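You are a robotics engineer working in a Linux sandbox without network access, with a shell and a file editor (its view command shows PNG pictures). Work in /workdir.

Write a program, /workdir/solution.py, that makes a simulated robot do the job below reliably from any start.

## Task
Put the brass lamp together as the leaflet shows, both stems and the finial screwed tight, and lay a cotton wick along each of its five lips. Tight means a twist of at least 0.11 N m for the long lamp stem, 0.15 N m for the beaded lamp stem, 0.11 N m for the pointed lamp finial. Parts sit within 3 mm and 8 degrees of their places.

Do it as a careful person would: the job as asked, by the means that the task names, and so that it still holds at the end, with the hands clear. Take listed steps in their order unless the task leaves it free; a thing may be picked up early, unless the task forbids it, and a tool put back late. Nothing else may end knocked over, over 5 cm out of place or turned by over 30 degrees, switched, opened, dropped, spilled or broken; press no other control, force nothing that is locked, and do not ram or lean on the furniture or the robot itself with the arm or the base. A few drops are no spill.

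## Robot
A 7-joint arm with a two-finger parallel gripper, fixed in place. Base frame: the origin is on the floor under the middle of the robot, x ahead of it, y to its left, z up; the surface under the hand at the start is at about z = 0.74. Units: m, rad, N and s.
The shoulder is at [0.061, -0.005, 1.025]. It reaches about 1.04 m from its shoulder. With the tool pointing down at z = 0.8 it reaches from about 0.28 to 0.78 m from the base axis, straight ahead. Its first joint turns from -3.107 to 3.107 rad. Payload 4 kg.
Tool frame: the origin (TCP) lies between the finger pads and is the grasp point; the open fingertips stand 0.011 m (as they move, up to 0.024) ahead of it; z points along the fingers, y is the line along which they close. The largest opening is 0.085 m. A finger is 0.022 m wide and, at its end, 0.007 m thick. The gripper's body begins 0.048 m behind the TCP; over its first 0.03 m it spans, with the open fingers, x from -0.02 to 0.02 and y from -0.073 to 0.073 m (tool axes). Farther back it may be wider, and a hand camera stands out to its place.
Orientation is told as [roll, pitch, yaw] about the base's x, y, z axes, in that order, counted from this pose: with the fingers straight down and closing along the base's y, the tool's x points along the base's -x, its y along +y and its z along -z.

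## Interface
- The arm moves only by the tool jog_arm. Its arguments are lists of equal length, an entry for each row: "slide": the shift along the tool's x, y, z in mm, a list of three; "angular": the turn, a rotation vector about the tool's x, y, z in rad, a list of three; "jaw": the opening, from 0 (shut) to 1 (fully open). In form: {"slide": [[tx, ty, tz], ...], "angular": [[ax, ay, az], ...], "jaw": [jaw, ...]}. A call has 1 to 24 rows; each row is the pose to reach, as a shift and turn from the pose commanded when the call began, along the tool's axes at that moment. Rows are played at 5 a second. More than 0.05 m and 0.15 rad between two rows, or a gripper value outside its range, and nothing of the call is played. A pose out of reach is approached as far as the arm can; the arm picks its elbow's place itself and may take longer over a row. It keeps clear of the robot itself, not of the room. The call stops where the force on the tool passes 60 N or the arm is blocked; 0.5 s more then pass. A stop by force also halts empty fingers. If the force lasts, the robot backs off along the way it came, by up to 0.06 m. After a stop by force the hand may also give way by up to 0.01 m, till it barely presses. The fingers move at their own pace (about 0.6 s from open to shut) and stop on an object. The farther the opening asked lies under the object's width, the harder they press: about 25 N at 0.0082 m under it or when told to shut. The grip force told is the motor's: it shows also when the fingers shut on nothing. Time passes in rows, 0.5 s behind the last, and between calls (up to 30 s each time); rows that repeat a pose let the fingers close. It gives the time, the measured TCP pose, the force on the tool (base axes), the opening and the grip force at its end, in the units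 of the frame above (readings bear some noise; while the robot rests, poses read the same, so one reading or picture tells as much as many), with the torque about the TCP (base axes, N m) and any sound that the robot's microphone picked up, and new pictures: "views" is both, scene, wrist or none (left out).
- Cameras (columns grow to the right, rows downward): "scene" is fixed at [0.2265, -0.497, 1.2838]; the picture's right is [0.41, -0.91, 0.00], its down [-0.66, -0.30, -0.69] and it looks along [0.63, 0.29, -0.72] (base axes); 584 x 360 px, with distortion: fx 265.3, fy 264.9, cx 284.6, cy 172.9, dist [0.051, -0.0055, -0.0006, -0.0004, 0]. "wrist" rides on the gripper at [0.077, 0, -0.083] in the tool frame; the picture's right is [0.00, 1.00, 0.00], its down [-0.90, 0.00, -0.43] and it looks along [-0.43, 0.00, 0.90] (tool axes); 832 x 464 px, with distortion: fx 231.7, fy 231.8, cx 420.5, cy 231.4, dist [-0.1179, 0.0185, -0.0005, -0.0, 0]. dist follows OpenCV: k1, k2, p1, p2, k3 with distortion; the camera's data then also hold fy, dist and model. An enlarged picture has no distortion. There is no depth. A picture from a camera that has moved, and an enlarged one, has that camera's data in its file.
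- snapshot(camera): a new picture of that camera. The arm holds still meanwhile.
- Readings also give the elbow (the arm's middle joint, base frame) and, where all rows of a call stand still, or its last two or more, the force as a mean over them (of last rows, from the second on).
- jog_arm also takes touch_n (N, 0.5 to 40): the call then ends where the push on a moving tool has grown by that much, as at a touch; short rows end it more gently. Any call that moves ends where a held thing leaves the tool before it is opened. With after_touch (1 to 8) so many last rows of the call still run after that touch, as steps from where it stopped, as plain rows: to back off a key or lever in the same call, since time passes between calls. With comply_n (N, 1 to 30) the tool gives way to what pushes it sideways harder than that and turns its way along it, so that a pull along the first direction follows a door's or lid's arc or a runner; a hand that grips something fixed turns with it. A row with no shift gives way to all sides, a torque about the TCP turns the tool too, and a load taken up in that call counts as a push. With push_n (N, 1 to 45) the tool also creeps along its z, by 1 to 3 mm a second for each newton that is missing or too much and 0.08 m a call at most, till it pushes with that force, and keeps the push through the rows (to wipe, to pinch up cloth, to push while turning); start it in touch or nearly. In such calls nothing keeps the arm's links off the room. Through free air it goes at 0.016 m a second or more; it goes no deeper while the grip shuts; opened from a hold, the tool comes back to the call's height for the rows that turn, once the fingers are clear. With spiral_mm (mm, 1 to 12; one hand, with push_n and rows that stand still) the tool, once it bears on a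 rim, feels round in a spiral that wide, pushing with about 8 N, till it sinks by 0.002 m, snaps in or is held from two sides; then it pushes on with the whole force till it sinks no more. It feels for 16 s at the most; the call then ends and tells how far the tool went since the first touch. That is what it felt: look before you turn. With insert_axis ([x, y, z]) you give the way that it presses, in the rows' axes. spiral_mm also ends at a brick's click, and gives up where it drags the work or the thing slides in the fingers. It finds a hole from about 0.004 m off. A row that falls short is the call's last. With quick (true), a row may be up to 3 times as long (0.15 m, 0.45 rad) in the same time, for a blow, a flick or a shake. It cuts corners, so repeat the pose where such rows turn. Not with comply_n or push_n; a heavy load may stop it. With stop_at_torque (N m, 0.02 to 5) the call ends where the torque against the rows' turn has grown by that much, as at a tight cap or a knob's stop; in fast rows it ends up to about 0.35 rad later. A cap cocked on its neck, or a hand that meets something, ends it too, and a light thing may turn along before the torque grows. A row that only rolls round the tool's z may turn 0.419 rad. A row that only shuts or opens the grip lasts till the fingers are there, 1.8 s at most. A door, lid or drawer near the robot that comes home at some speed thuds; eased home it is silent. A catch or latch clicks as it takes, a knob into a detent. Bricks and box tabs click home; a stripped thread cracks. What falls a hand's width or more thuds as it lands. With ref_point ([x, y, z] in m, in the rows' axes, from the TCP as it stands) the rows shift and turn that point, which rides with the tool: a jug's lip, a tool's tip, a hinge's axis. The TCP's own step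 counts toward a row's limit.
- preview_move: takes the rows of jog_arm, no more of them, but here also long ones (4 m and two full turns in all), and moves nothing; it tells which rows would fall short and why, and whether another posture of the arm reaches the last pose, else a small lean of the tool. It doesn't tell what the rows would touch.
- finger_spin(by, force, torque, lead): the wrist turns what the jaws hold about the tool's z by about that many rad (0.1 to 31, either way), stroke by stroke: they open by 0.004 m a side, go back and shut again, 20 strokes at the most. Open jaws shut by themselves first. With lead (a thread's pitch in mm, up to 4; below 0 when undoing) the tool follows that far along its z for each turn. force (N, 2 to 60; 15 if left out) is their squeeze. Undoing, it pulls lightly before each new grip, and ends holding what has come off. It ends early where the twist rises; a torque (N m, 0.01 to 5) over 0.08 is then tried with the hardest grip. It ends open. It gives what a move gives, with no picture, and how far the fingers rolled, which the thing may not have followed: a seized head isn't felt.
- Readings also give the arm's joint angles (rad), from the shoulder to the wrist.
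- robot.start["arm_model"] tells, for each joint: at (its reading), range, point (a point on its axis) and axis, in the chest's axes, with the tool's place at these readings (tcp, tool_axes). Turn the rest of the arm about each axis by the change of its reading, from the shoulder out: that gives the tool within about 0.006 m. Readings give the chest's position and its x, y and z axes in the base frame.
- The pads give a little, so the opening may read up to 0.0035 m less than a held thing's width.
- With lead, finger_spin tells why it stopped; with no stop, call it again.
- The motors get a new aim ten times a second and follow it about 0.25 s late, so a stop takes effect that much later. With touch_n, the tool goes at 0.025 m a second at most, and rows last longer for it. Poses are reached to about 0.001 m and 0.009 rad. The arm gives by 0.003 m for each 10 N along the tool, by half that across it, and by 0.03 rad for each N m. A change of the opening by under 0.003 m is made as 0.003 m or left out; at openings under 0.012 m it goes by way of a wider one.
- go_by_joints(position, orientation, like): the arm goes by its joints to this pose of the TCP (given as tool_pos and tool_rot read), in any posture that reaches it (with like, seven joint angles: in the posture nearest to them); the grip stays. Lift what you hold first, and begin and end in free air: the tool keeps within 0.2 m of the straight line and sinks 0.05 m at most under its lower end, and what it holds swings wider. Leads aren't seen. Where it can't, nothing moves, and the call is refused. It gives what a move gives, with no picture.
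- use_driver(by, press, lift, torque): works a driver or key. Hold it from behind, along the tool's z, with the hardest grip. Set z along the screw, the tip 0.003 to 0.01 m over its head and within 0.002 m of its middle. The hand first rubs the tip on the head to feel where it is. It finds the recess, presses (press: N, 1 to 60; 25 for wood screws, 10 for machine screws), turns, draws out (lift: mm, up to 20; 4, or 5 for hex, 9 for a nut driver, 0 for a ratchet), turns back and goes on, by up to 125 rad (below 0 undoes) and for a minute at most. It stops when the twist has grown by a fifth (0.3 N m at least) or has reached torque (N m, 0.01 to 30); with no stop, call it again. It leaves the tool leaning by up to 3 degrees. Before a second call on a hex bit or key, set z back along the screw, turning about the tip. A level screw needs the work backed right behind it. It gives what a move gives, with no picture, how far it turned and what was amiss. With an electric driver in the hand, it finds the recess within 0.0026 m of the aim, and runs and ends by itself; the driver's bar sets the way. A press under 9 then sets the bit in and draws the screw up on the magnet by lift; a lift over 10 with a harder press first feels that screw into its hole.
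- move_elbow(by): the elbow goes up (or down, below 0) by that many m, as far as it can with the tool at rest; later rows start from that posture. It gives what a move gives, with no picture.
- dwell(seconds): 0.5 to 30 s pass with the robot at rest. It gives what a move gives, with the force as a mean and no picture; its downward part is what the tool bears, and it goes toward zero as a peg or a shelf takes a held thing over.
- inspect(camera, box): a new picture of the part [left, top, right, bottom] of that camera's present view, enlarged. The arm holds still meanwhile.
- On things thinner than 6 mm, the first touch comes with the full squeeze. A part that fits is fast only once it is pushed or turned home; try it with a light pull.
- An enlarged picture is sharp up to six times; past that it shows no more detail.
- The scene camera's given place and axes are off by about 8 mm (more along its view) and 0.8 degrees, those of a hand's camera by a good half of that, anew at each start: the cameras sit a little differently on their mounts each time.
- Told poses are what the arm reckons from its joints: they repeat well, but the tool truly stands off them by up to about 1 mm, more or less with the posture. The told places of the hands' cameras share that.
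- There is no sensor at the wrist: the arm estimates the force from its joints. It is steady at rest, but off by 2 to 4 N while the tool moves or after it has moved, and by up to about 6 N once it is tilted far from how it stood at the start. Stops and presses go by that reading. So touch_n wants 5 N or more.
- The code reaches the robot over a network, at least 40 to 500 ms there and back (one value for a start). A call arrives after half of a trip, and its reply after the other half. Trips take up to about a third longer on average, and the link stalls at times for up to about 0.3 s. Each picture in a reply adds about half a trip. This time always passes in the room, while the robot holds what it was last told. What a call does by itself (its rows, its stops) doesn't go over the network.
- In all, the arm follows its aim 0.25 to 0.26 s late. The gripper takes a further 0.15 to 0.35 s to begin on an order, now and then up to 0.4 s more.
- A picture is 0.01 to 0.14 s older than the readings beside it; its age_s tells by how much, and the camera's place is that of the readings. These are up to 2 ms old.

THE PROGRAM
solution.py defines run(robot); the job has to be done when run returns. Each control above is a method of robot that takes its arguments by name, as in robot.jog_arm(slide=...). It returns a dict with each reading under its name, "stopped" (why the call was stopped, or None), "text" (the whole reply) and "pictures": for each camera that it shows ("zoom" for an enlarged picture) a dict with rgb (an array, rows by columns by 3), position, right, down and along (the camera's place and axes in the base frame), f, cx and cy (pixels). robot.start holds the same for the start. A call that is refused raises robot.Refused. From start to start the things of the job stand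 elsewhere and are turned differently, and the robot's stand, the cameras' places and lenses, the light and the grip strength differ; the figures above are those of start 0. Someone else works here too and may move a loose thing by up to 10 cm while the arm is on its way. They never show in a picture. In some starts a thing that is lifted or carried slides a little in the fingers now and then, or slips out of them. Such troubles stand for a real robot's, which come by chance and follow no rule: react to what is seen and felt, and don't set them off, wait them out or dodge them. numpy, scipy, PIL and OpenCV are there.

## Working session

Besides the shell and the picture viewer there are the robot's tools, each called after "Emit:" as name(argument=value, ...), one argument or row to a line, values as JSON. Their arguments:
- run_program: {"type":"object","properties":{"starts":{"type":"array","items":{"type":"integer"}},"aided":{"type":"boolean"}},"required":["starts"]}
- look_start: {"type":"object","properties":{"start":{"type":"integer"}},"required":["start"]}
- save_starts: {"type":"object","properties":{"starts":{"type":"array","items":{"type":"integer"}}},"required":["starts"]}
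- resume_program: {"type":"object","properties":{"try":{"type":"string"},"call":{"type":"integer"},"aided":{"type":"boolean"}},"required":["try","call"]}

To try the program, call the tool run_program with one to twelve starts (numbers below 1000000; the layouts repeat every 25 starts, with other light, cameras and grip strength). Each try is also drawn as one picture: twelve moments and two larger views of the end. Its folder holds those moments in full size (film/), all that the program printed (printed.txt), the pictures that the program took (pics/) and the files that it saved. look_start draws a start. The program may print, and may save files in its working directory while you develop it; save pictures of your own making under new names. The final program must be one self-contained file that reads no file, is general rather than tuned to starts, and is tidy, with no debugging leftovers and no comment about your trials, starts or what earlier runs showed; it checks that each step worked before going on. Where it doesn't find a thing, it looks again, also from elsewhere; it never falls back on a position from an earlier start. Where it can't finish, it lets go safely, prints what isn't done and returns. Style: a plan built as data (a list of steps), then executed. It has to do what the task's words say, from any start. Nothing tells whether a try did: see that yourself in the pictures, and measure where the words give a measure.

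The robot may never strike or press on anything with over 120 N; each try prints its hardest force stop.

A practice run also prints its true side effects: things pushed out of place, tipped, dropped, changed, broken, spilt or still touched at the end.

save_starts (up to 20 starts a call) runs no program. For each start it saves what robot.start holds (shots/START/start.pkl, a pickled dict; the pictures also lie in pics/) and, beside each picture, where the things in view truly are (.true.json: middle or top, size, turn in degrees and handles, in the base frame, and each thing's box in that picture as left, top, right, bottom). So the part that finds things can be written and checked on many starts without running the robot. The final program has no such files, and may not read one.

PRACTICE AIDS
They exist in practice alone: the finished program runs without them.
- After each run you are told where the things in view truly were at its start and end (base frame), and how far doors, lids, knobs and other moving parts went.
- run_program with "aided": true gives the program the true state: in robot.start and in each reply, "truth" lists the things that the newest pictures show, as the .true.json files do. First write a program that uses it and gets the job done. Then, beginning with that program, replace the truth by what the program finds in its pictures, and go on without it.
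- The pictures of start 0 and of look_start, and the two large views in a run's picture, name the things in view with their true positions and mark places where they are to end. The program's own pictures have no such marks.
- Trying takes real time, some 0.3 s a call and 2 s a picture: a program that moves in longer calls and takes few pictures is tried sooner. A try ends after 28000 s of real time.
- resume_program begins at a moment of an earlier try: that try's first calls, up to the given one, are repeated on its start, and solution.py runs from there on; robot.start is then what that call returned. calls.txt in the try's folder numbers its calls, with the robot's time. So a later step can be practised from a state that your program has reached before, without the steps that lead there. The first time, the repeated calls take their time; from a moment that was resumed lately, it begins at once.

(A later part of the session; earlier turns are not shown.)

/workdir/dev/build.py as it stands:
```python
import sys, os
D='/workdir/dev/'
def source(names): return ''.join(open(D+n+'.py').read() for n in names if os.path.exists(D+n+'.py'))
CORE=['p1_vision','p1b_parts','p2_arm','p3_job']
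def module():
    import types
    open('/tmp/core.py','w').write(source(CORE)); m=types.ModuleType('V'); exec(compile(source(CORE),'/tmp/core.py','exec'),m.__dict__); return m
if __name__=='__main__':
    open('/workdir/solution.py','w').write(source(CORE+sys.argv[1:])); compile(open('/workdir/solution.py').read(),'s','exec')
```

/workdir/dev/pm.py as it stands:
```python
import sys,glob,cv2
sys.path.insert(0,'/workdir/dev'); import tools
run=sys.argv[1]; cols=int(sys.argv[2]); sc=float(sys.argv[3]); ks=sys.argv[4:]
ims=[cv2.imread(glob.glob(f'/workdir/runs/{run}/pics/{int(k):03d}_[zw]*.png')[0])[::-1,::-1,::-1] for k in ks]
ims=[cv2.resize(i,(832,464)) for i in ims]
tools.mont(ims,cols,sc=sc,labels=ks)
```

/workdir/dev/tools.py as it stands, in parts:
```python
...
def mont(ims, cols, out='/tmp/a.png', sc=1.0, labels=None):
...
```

View /tmp/a.png

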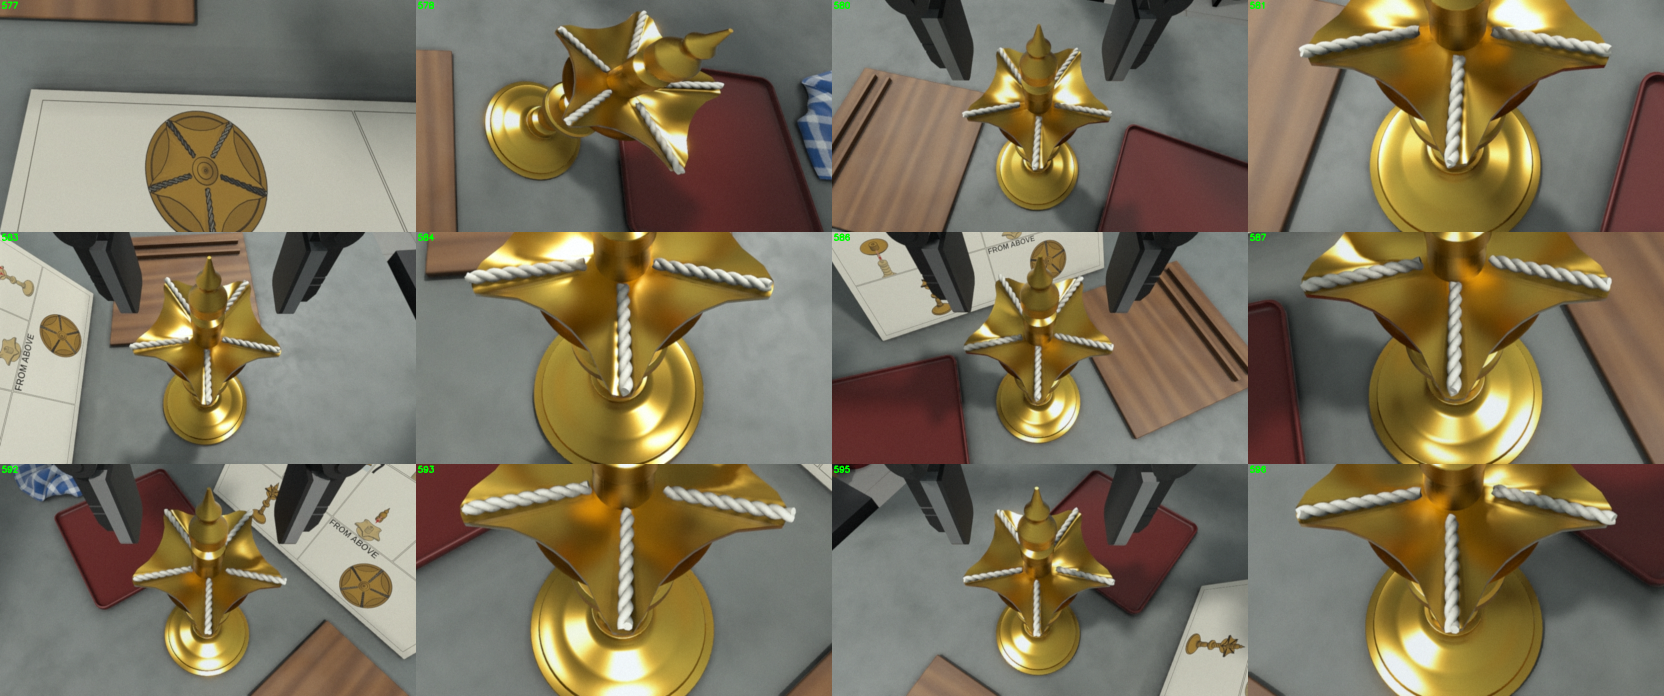

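```bash
cd /workdir; sed -n 1,576p dev/p1_vision.py | sed -n 250,576p
```

```text
# ---------------------------------------------------------------- pictures

class View:
    """A picture with its camera; hand and width tell where the fingers are, grey what the colour cast is."""

    def __init__(self, picture, hand=None, width=0.085, grey=(1, 1, 1)):
        u, _, vt = np.linalg.svd(np.c_[picture['right'], picture['down'], picture['along']])
        self.camera = self.told = Pose(picture['position'], u @ vt)
        self.hand, self.width = hand, width
        self.distance = max(self.camera.p[2] - TABLE, 0.1)
        self.focal = np.array([picture['f'], picture.get('fy', picture['f'])])
        self.centre = np.array([picture['cx'], picture['cy']])
        self.dist = np.array(picture.get('dist', np.zeros(5)), float)
        self.rgb = picture['rgb']
        self.size = np.array(self.rgb.shape[1::-1])
        self.colours = cv2.GaussianBlur((self.rgb / np.array(grey)).astype(np.float32), (0, 0), 0.7)
        self.maps = {}
        r, g, b = cv2.split(self.colours)
        self.channels = cv2.merge([0.2 * (r + g + b), g - b, r - g])
        self.grain = 1.0 + np.median(np.linalg.norm(np.diff(self.channels[::4], axis=1)[:, ::4], axis=2))

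    def project(self, points):
        q = (np.asarray(points) - self.camera.p) @ self.camera.R
        depth = np.maximum(q[..., 2], 1e-3)
        x, y = q[..., 0] / depth, q[..., 1] / depth
        k1, k2, p1, p2, _ = self.dist
        r2 = np.minimum(x * x + y * y, 9.0)
        gain = 1 + k1 * r2 + k2 * r2 * r2
        return np.stack([x * gain + 2 * p1 * x * y + p2 * (r2 + 2 * x * x),
                         y * gain + p1 * (r2 + 2 * y * y) + 2 * p2 * x * y], -1) * self.focal + self.centre

    def on_plane(self, pixels, z):
        """Where the pixels' rays meet the level z."""
        K = np.array([[self.focal[0], 0, self.centre[0]], [0, self.focal[1], self.centre[1]], [0, 0, 1]])
        pixels = np.asarray(pixels, float).reshape(-1, 1, 2)
        xy = cv2.undistortPointsIter(pixels, K, self.dist, None, None, (3, 30, 1e-6))
        rays = np.c_[xy[:, 0], np.ones(len(xy))] @ self.camera.R.T
        return self.camera.p + rays * (z - self.camera.p[2]) / np.minimum(rays[:, 2:], -1e-3)

    def scale(self, point):
        """Pixels per metre near the point."""
        return self.focal[0] / np.linalg.norm(point - self.camera.p)

    def shows(self, points, margin=4):
        """Which points lie in the picture and are not behind the gripper."""
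        pixels = self.project(points)
        shown = np.all((pixels > margin) & (pixels < self.size - margin), axis=-1)
        shown &= (points - self.camera.p) @ self.camera.axis > 0.02
        if self.hand is not None:
            to_hand = self.hand.inverse()
            q, eye, tip = to_hand.apply(points), to_hand.apply(self.camera.p), finger_reach(self.width)
            for x in (12 * MM, 0.0, -12 * MM):
                share = (eye[0] - x) / np.maximum(eye[0] - q[:, 0], 1e-6)
                _, y, z = (eye + (q - eye) * share[:, None]).T
                beyond = np.abs(y) - self.width / 2
                finger = (z < tip + 1.5 * MM) & (beyond > -0.4 * MM) & (beyond < 9 * MM + 0.9 * (tip - z))
                gap = np.interp(z, [-50 * MM, tip - 42 * MM], [5 * MM, self.width / 2 + 2 * MM])
                knuckle = (z < tip - 42 * MM) & (np.abs(y) > gap) & (np.abs(y) < 0.08)
                shown &= ~((share < 1) & (finger | knuckle))
        return shown

    def likeness(self, colour):
        """How much each pixel looks like brass or like a strip of cotton, from 0 to 1."""
        if colour not in self.maps:
            r, g, b = cv2.split(self.colours)
            yellow = (g - b) / (g + 10)
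            if colour == 'brass':
                hue = (g - b) / (np.maximum(r - b, 0) + 10)
                glare = 0.6 * (np.minimum(r, g) > 240)
                like = np.maximum.reduce([(yellow - 0.3) / 0.2, (hue - 0.55) / 0.15 * (yellow > 0.15), glare])
            else:
                pale = np.minimum(r, b)
                size = min(5 + 2 * int(12 * MM * self.focal[0] / self.distance), 151)
                ground = cv2.medianBlur(np.minimum(pale, 255).astype(np.uint8), size)
                like = np.minimum((pale - ground) / (pale + 25) - 0.08, 0.33 - np.abs(r - b) / (r + 10)) / 0.12
            self.maps[colour] = np.clip(like, 0, 1).astype(np.float32)
        return self.maps[colour]

    def slopes(self, pixels, normals, span, colour):
        """Strength of the colour change across each edge point, every half pixel within the span."""
        channels = self.channels if colour == 'brass' else np.float32(25 * self.grain) * self.likeness(colour)
        steps = np.arange(-span - 1, span + 1.01, 0.5)
        sideways = np.c_[-normals[:, 1], normals[:, 0]]
        total = 0
        for aside in (-1.5, 0.0, 1.5):
            q = (pixels[:, None] + sideways[:, None] * aside + normals[:, None] * steps[:, None]).astype(np.float32)
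            samples = cv2.remap(channels, q, None, cv2.INTER_LINEAR, borderMode=cv2.BORDER_REPLICATE)
            total = total + np.atleast_3d(samples)
        return steps[1:-1], np.linalg.norm(total[:, 2:] - total[:, :-2], axis=2) / 3

    def edges(self, pixels, normals, span, colour='brass'):
        """For each point the distance along its normal to the likeliest edge, and a weight from 0 to 1."""
        steps, slope = self.slopes(pixels, normals, span, colour)
        inner = slope[:, 1:-1]
        peaks = (inner >= slope[:, 2:]) & (inner > slope[:, :-2])
        merit = np.sqrt(inner) * np.exp(-0.5 * (steps[1:-1] / (0.6 * span)) ** 2) * peaks
        best, rows = merit.argmax(1) + 1, np.arange(len(pixels))
        before, at, after = slope[rows, best - 1], slope[rows, best], slope[rows, best + 1]
        offset = steps[best] + np.clip(0.25 * (before - after) / np.minimum(before - 2 * at + after, -1e-6), -0.5, 0.5)
        return offset, np.clip(at / self.grain - 1, 0, 2) / 2 * peaks.any(1)


# ---------------------------------------------------------------- fitting shapes to pictures

def outline(view, shape, pose, screens=()):
    """The shape's edge points (body frame) that the view can show, with their pixels and normals."""
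    points, tangents = shape.contour(pose.inverse().apply(view.camera.p))
    world = pose.apply(points)
    shown = view.shows(world) & ~screened(world, view.camera.p, screens)
    points, tangents = points[shown], tangents[shown]
    pixels = view.project(pose.apply(points))
    along = unit(view.project(pose.apply(points + 0.2 * MM * tangents)) - pixels)
    return points, pixels, np.c_[along[:, 1], -along[:, 0]]


def nudged(pose, change, pivot):
    """The pose shifted by change[:3] and turned by change[3:] about its pivot (body frame)."""
    R = turn(change[3:]) @ pose.R
    return Pose(pose.apply(pivot) + change[:3] - R @ pivot, R)


def solve_step(slopes, misses, weights, offset, spread, softness):
    """A robust Gauss-Newton step; offset is the way gone from the prior, spread its standard deviation."""
    step, prior = np.zeros(len(spread)), 1 / np.maximum(spread, 1e-7) ** 2
    for _ in range(5):
        w = weights / (1 + ((misses - slopes @ step) / softness) ** 2) ** 2 / (4 + softness ** 2)
        stiffness = slopes.T @ (slopes * w[:, None]) + np.diag(prior)
        step = np.linalg.solve(stiffness, slopes.T @ (w * misses) - prior * offset)
    return step


Fit = namedtuple('Fit', 'pose quality count')
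FAIR, SURE = 0.5, 0.75


def fit(views, shape, pose, spread, search=2 * MM, screens=(), pivot=None, axes=np.eye(3)):
    """Draws the shape's edges onto those of the views. Quality is the share of them that is found there.

    Spread tells how far the pose may shift along the axes and turn about them, round the pivot."""
    pivot = shape.middle if pivot is None else pivot
    spread, change, basis = np.array(spread, float), np.zeros(6), np.kron(np.eye(2), axes)
    scale = views[0].scale(pose.p)
    finest = max(1.5, (0.35 * MM if shape.colour == 'brass' else 1.2 * MM) * scale)
    widest = max(finest, search * scale)
    for span in [widest] + [s for s in widest * 0.6 ** np.arange(8) if s > finest] + [finest] * 2:
        slopes, misses, weights = [], [], []
        now = nudged(pose, basis @ change, pivot)
        for view in views:
            points, pixels, normals = outline(view, shape, now, screens)
            if len(points) < 8:
                continue
            miss, weight = view.edges(pixels, normals, span, shape.colour)
            moved = [view.project(nudged(pose, basis @ (change + 1e-5 * e), pivot).apply(points)) for e in np.eye(6)]
            slopes.append(np.array([np.sum((m - pixels) * normals, 1) for m in moved]).T / 1e-5)
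            misses.append(miss)
            weights.append(weight)
        if not slopes:
            return Fit(pose, 0.0, 0)
        slopes, misses, weights = np.vstack(slopes), np.concatenate(misses), np.concatenate(weights)
        step = solve_step(slopes, misses, weights, change, spread, span / 2)
        change += step
    found = weights * (np.abs(misses - slopes @ step) < 0.5 * finest)
    return Fit(nudged(pose, basis @ change, pivot), found.sum() / max(len(found), 40), len(found))


def best_of(fits, enough=SURE):
    """The best of the fits, which are worked out only until one is plainly right."""
    best = None
    for one in fits:
        best = one if best is None or one.quality > best.quality else best
        if best.quality > enough:
            break
    return best


def calibrate(views, shape, pose, mount):
    """The camera's true place on its mount and the pose of an upright thing, from (view, pose) sightings of it."""
    spread = np.array([10 * MM] * 3 + [0.02] * 3 + [20 * MM] * 3)
    change = np.zeros(9)

    def state(c):
        return mount @ Pose(c[:3], turn(c[3:6])), pose.shifted(c[6:])

    seen = []
    for view, own in views:
        points, pixels, normals = outline(view, shape, own)
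        miss, weight = view.edges(pixels, normals, 2.0)
        seen.append((copy.copy(view), points @ own.R.T, pixels + normals * miss[:, None], normals, weight))

    def misses(c):
        trial_mount, trial_pose = state(c)
        out = []
        for view, points, pixels, normals, _ in seen:
            view.camera = view.told @ trial_mount
            out.append(np.sum((pixels - view.project(points + trial_pose.p)) * normals, 1))
        return np.concatenate(out)

    weights = np.concatenate([s[4] for s in seen])
    for softness in (30, 10, 3, 1.5, 1, 1):
        miss = misses(change)
        slopes = np.array([miss - misses(change + 1e-5 * e) for e in np.eye(9)]).T / 1e-5
        change += solve_step(slopes, miss, weights, change, spread, softness)
    return state(change)


def silhouette(view, shape, pose, zoom, margin):
    """The shape's filled picture at that zoom, and the view's pixel at its corner."""
    polygons = [view.project(pose.apply(patch)) * zoom for patch in shape.patches]
    corner = np.floor(np.vstack(polygons).min(0)) - margin
    size = np.minimum(np.vstack(polygons).max(0) - corner + margin + 2, 900).astype(int)
    mask = np.zeros(size[::-1], np.uint8)
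    for polygon in polygons:
        cv2.fillConvexPoly(mask, cv2.convexHull(np.round((polygon - corner) * 16).astype(np.int32)), 1, cv2.LINE_8, 4)
    return mask, corner


def overlap(view, shape, pose, reach):
    """Slides the shape's silhouette over the picture's colours; gives the best score (1 at most) and pose."""
    middle = pose.apply(shape.middle)
    zoom = min(2.0, np.clip(45 / shape.radius, 700, 1800) / view.scale(middle))
    band, slack = (int(np.ceil(d * zoom * view.scale(middle))) for d in (4 * MM, reach))
    inside, corner = silhouette(view, shape, pose, zoom, band)
    around = cv2.dilate(inside, cv2.getStructuringElement(cv2.MORPH_ELLIPSE, (2 * band + 1,) * 2)) - inside
    template = (inside / max(inside.sum(), 1) - around / max(around.sum(), 1)).astype(np.float32)
    size = tuple(int(n) + 2 * slack for n in inside.shape[::-1])
    region = cv2.warpAffine(view.likeness(shape.colour), np.c_[np.eye(2) * zoom, slack - corner], size, borderValue=0.4)
    _, score, _, best = cv2.minMaxLoc(cv2.matchTemplate(region, template, cv2.TM_CCORR))
    moved = view.on_plane(view.project(middle) + (np.array(best) - slack) / zoom, middle[2])[0]
    return score, pose.shifted(moved - middle)


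def blobs(view, colour, level):
    """Points at that level for each patch of the colour that is of a size with the lamp's parts."""
    mask = (view.likeness(colour) > 0.5).astype(np.uint8)
    if colour == 'brass':
        for operation in (cv2.MORPH_CLOSE, cv2.MORPH_OPEN):
            mask = cv2.morphologyEx(mask, operation, np.ones((3, 3)))
    count, labels = cv2.connectedComponents(mask)
    for label in np.flatnonzero(np.bincount(labels.ravel(), minlength=count)[1:] >= 15) + 1:
        pixels = np.argwhere(labels == label)[:, ::-1]
        points = view.on_plane(pixels[::1 + len(pixels) // 300], level)
        width, length = sorted(cv2.minAreaRect(points[:, :2].astype(np.float32))[1])
        if colour == 'brass':
            sized = width > 15 * MM and length < 0.4
        else:
            sized = width < 14 * MM and 30 * MM < length < 60 * MM
        if sized and view.shows(points).mean() > 0.6:
            yield points


def triangulated(shape, near, pose, far, other):
    """Poses that agree with what each of two views makes of the shape: by its middle, and by its two ends."""
    middle, low, high = (crossing(near.camera.p, pose.apply(point), far.camera.p, other.apply(point))
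                         for point in (shape.middle, 0 * UP, shape.height * UP))
    R = turn_onto(pose.axis, unit(high - low)) @ pose.R
    poses = [pose.shifted(middle - pose.apply(shape.middle)), Pose((low + high - R[:, 2] * shape.height) / 2, R)]
    return poses[::-1] if pose.tilt > LYING else poses[:1]


def levelled(views, shape, found, screens=()):
    """The fit made plumb, if it nearly is and the pictures bear that out."""
    if found.pose.tilt > 0.05:
        return found
    start = nudged(found.pose, np.r_[0, 0, 0, turn_vector(turn_onto(found.pose.axis, UP))], shape.middle)
    plumb = fit(views, shape, start, [4 * MM] * 3 + [0, 0, 0.2], 1 * MM, screens)
    return plumb if plumb.quality > found.quality - 0.08 else found


def raised_to(level, view, shape, pose):
    """The pose, brought toward the camera by as much as the shape would otherwise reach below the level."""
    sunk = max(level - pose.apply(np.vstack(shape.patches))[:, 2].min(), 0)
    ray = view.camera.p - pose.apply(shape.middle)
    return pose.shifted(ray * sunk / ray[2])


def locate(view, shape, pose, reach, screens=()):
    """The fit of a thing that rests somewhere within reach of the pose, level or askew."""
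    def fitted(start):
        return fit([view], shape, start, [4 * MM] * 3 + [0.1, 0.1, 0.2], 2.5 * MM, screens)

    def variants(pose):
        if pose.tilt > LYING:
            yield from (pose.shifted(slide * pose.axis) for slide in (4 * MM, -4 * MM))
            across = unit(np.cross(pose.axis, UP))
            turns = [slope * across for slope in (0.15, -0.15, 0.35, -0.35)] + [0.1 * UP, -0.1 * UP]
        else:
            turns = [0.25 * heading(k * np.pi / 4) for k in range(8) if shape.radius > shape.height]
        rises = [np.r_[rise * MM * UP, 0, 0, 0] for rise in (4, -4, 8, 12, -8, 16)]
        for change in rises + [np.r_[4 * MM * UP, one] for one in turns]:
            yield overlap(view, shape, nudged(pose, change, shape.middle), 8 * MM)[1]

    slid = overlap(view, shape, overlap(view, shape, pose, reach)[1], 3 * MM)[1]
    found = best_of(map(fitted, itertools.chain([slid, pose], variants(slid))))
    if pose.tilt > LYING and 0.2 < found.quality < 0.6:
        found = best_of(itertools.chain([found], map(fitted, variants(found.pose))))
    return levelled([view], shape, found, screens)


def guesses(view, shape, points):
    """The shape's likeliest stances on the patch of colour at these points, with their scores, best first."""
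    pixel, reach = view.project(points.mean(0)), np.ptp(points, axis=0).max() / 2 + 5 * MM
    ground, best = points[0, 2] - (3 * MM if shape.colour == 'cotton' else 11 * MM), {}
    lengthwise = np.linalg.svd(points - points.mean(0), full_matrices=False)[2][0] * (shape.colour == 'brass')
    for stance in shape.stances():
        pose = stance.shifted(flat(view.on_plane(pixel, ground + stance.apply(shape.middle)[2])[0]) + ground * UP)
        score, pose = overlap(view, shape, pose, min(reach, 0.08))
        kind = round(stance.tilt, 2), stance.axis @ lengthwise > 0.01
        best[kind] = max(best.get(kind, (-1, None)), (score, pose), key=lambda guess: guess[0])
    return sorted((overlap(view, shape, pose, 4 * MM) for _, pose in best.values()), key=lambda guess: -guess[0])


def twist(view, shape, pose):
    """How plainly the cord's strands show: the share of the shading on its back and flanks that repeats with them."""
    along = np.arange(3 * MM, shape.height - 3 * MM, 0.4 * MM)
    across = np.outer([-0.85, 0, 0.85], shape.radius * unit(np.cross(pose.axis, view.camera.p - pose.p)))
    pixels = view.project(pose.apply(along[:, None] * UP) + across[:, None]).astype(np.float32)
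    shade = np.log(cv2.remap(view.colours, pixels, None, cv2.INTER_LINEAR).sum(2) + 20)
    shade -= gaussian_filter1d(shade, 6)
    waves = np.exp(2j * np.pi * along[:, None] / (np.arange(5.5, 7.0, 0.1) * MM))
    shares = 2 * np.abs(shade @ waves / len(along)) ** 2 / (shade.var(1, keepdims=True) + 0.01 ** 2)
    return shares.mean(0).max()


def believed(view, shape, found):
    """Whether the fit is good enough to be the thing; a wick also has to show its strands."""
    return found.quality > FAIR and (shape.colour == 'brass' or twist(view, shape, found.pose) > 0.28)
```

```bash
cd /workdir; python3 dev/pm.py 055_start63 3 0.7 487 490 526 529 551 573 592 595 548; cat dev/yawtest.py; cat dev/p1b_parts.py; sed -n 1,189p dev/p2_arm.py | grep -n "def zoom" -A32
```

```text
import sys,pickle,json,glob; sys.path.insert(0,'/workdir/dev')
import build,tools,numpy as np,cv2
V=build.module(); MM=V.MM
def load(run,k,state,width):
    st=pickle.load(open(state,'rb'))
    class R: start=st['start']
    arm=V.Arm(R); arm.mount=V.Pose(*st['mount'])
    f=glob.glob(f'/workdir/runs/{run}/pics/{k:03d}_[zw]*.json'); f=[x for x in f if 'true' not in x][0]
    j=json.load(open(f)); j['rgb']=cv2.imread(f.replace('.json','.png'))[:,:,::-1]
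    v=V.View(j); arm.hand=v.told@arm.bracket.inverse(); arm.width=width
    v=arm.view(j); v.distance=v.camera.p[2]-0.9
    lamp=V.Stack([(getattr(V,n),V.Pose(p,R_)) for n,p,R_ in st['shapes']['lamp']])
    return v,lamp,V.Pose(*st['places']['lamp'])
if __name__=='__main__':
    ims=[]
    for k,w in ((376,0.005),(378,0.005),(387,0.06),(391,0.06)):
        v,lamp,pose=load('051_start14',k,'/workdir/runs/052_start14/state9.pkl',w)
        pose=pose.shifted([0,-0.0003,0])
        bowl=[p for s,p in lamp.members if s is V.BOWL][0]
        res=[]
        for sw in np.arange(-0.6,0.62,0.06):
            f=V.fit([v],lamp,pose@V.upright([0,0,0],sw),[3*MM,3*MM,0.3*MM,0.002,0.002,0.1],2*MM,[],lamp.height*V.UP)
            g=V.fit([v],V.BOWL,f.pose@bowl,[0]*6,0.1*MM,[(s,f.pose@p) for s,p in lamp.members if s is V.FINIAL])
            res.append((np.degrees(V.wrap((f.pose@bowl).yaw,V.BOWL.period)),f.quality,f.count,g.quality,g.count,f))
        print(k,' | '.join('%.0f %.2f/%d %.2f/%d'%r[:5] for r in res))
        b=max(res,key=lambda r:r[1]); ims.append(tools.draw(V,v,[(lamp,b[-1].pose)]))
    tools.mont(ims,2)


# ---------------------------------------------------------------- the lamp

FOOT = Turned([(0, 0), (63.6, 0), (63.7, 5.4), (57.9, 7.3), (56.7, 11.2), (40, 19), (24, 27), (17.5, 35), (19.6, 36.3),
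               (19.6, 42), (3.9, 42), (3.9, 48.5), (2.9, 49.6), (0, 49.6)], [9])
LONG_STEM = Turned([(0, 0), (16.9, 0), (16.9, 10.7), (11, 14.4), (14.9, 24), (14.9, 40), (9.8, 55.5), (14.9, 60),
                    (14.9, 67.8), (3.9, 68), (3.9, 90.2), (3, 91.5), (0, 91.5)], [2, 8])
RING = Turned([(4.5, 0), (14, 0), (26.1, 2), (28, 4), (28, 12), (26.1, 14), (12, 16), (4.5, 16), (4.5, 0)], [4, 7])
BEADED_STEM = Turned([(0, 0), (14.9, 0), (14.9, 10.8), (10, 14.5), (13.1, 18.6), (9, 23.5), (13.1, 28.7), (9, 34),
                      (13.1, 38.9), (9, 44), (13.9, 48.8), (13.9, 55.8), (3.9, 56), (3.9, 106.2), (3, 107.5),
                      (0, 107.5)], [2, 11])
DISH = Turned([(4.5, 0), (25, 0), (36, 3), (40.1, 8.9), (34, 5), (11.5, 3), (11.5, 18), (4.5, 18), (4.5, 0)], [6, 7])
BOWL = Star([(0, 62.1, 13.5), (2, 61.9, 13.5), (3, 61.7, 13.7), (4, 60.6, 14.3), (5, 59.3, 15.1), (6, 58.1, 15.9),
             (8, 55.6, 16.9), (10, 52.9, 16.9), (12, 50.5, 17), (15, 47.5, 17.2), (18, 45.9, 17.2), (22, 44.2, 17.1),
             (26, 42.8, 17.1), (31, 42, 17.2), (36, 41.6, 17.2)],
            Turned([(4.5, 0), (11.5, 0), (11.5, 6), (11.5, 26), (4.5, 26), (4.5, 0)], [3, 4]))
FINIAL = Turned([(0, 0), (12.9, 0), (12.9, 10.8), (8.2, 14.3), (13.4, 22), (13.4, 31), (6.6, 43.9), (8, 48.2),
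                 (3.9, 54), (0.9, 66), (0, 66)], [2])
WICK = Turned([(0, 0), (2.6, 0), (2.6, 47), (0, 47)], [], 'cotton')
179:    def zoom(self, points):
180-        """An enlarged picture that takes in the points."""
181-        frame = self.framing(self.hand, self.width)
182-        pixels = frame.project(points)
183-        low, high = pixels.min(0), pixels.max(0)
184-        half = frame.size * np.clip(np.max((high - low + 16) / frame.size), 1 / 6, 0.7) / 2
185-        middle = np.clip((low + high) / 2, half, frame.size - half)
186-        box = [int(v) for v in np.r_[middle - half, middle + half]]
187-        view = self.view(self.robot.inspect(camera='wrist', box=box)['pictures']['zoom'])
188-        view.distance = view.camera.p[2] - points[:, 2].mean()
189-        return view
```

View /tmp/a.png

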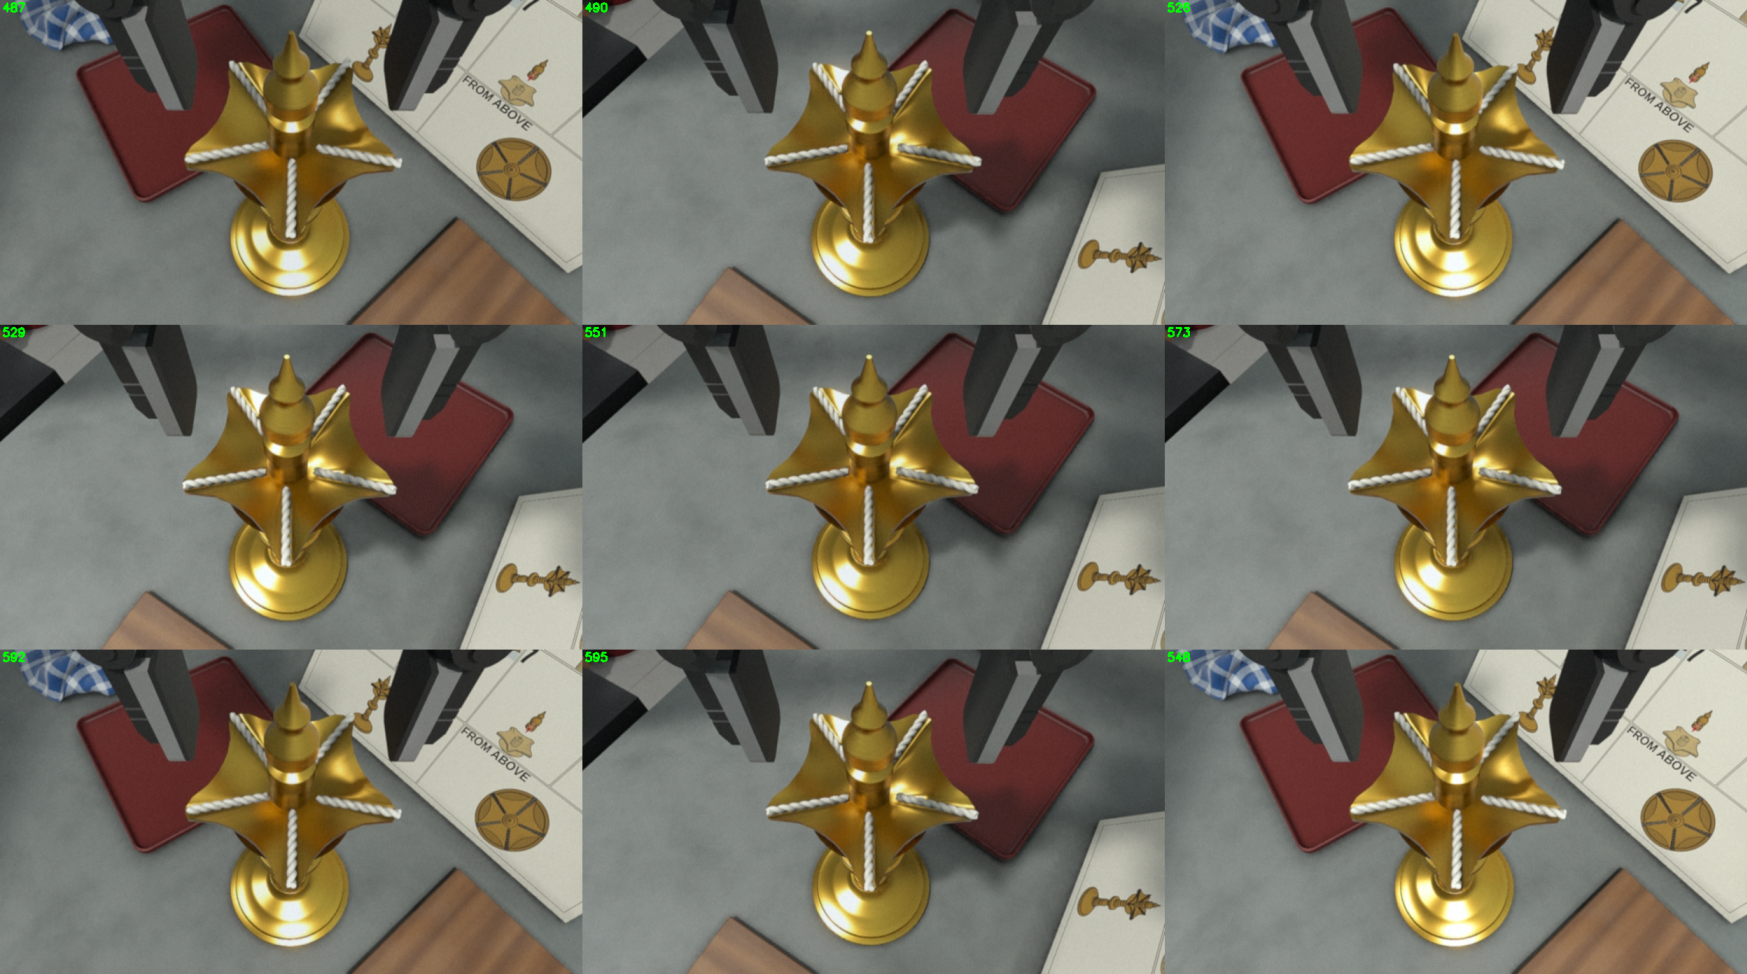

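```bash
cd /workdir; cat > /tmp/chk.py <<'E'
import numpy as np
D={64:((.687,-.099),-170,[(.694,-.138,-79),(.652,-.116,30),(.727,-.105,173),(.659,-.072,-43)]),
47:((.687,.043),-8,[(.726,.051,9),(.705,.007,-63),(.66,.016,45),(.691,.082,81)]),
43:((.653,.102),-9,[(.672,.068,-64),(.626,.076,45),(.617,.119,154),(.693,.11,9)]),
44:((.639,.056),-13,[(.656,.02,-66),(.647,.096,77),(.609,.032,40),(.605,.077,150),(.679,.061,5)]),
45:((.576,-.001),54,[(.616,0,-1),(.588,-.039,-71),(.589,.037,72),(.544,-.025,36),(.545,.024,-37)]),
48:((.629,-.05),43,[(.669,-.057,-12),(.634,-.09,-83),(.649,-.016,61),(.593,-.066,25),(.602,-.022,-46)]),
49:((.557,.054),61,[(.596,.059,-173),(.564,.092,79),(.529,.027,-137),(.522,.072,151),(.573,.018,-65)]),
62:((.594,.005),-19,[(.634,.005,-1),(.606,-.033,-73),(.562,-.018,35),(.562,.03,143),(.607,.044,71)]),
63:((.583,.157),-77,[(.622,.166,10),(.603,.123,122),(.585,.195,86),(.559,.128,48),(.549,.172,157)]),
65:((.655,.049),-16,[(.624,.024,-142),(.621,.071,-33),(.694,.053,-177),(.668,.012,-70)])}
for s,(f,b,ws) in D.items():
    out=[]
    for x,y,t in ws:
        a=np.degrees(np.arctan2(y-f[1],x-f[0])); lip=a-((a-(b+90)+36)%72-36)
        p=np.array(f)+.0393*np.array([np.cos(np.radians(lip)),np.sin(np.radians(lip))])
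        out.append('%.1fmm/%+.0f°'%(1e3*np.hypot(x-p[0],y-p[1]),(t-lip+90)%180-90))
    print(s,out)
E
python3 /tmp/chk.py
python3 - <<'E'
import sys,glob,cv2
sys.path.insert(0,'/workdir/dev'); import tools
ims=[];lab=[]
for s in (64,47,43,65):
    fs=sorted(glob.glob(f'/workdir/runs/055_start{s}/pics/*_zoom.png'))
    for f in (fs[-10],fs[-7],fs[-5]):
        ims.append(cv2.resize(cv2.imread(f)[::-1,::-1,::-1],(832,464))); lab.append(f'{s}:{f[-12:-9]}')
tools.mont(ims,3,sc=0.7,labels=lab)
E
```

```text
64 ['0.3mm/+1°', '1.5mm/+2°', '1.2mm/+1°', '0.4mm/+1°']
47 ['1.2mm/-1°', '1.4mm/-1°', '1.3mm/-1°', '1.5mm/-1°']
43 ['1.5mm/-1°', '2.0mm/+0°', '1.3mm/+1°', '2.2mm/+0°']
44 ['1.7mm/+1°', '1.9mm/+0°', '1.8mm/-1°', '0.8mm/+1°', '1.8mm/+0°']
45 ['1.2mm/-1°', '0.6mm/+1°', '1.1mm/+0°', '0.9mm/+0°', '2.1mm/-1°']
48 ['1.5mm/-1°', '1.0mm/+0°', '1.0mm/+0°', '0.7mm/+0°', '0.8mm/+1°']
49 ['0.2mm/+0°', '0.8mm/+0°', '0.8mm/+0°', '1.2mm/+0°', '0.7mm/-0°']
62 ['1.0mm/+0°', '0.7mm/+0°', '0.5mm/+0°', '1.5mm/+0°', '1.9mm/+0°']
63 ['0.7mm/-3°', '0.4mm/+1°', '1.8mm/+1°', '1.9mm/-1°', '2.2mm/+0°']
65 ['0.8mm/+0°', '1.4mm/+1°', '2.6mm/+1°', '0.4mm/+0°']
```

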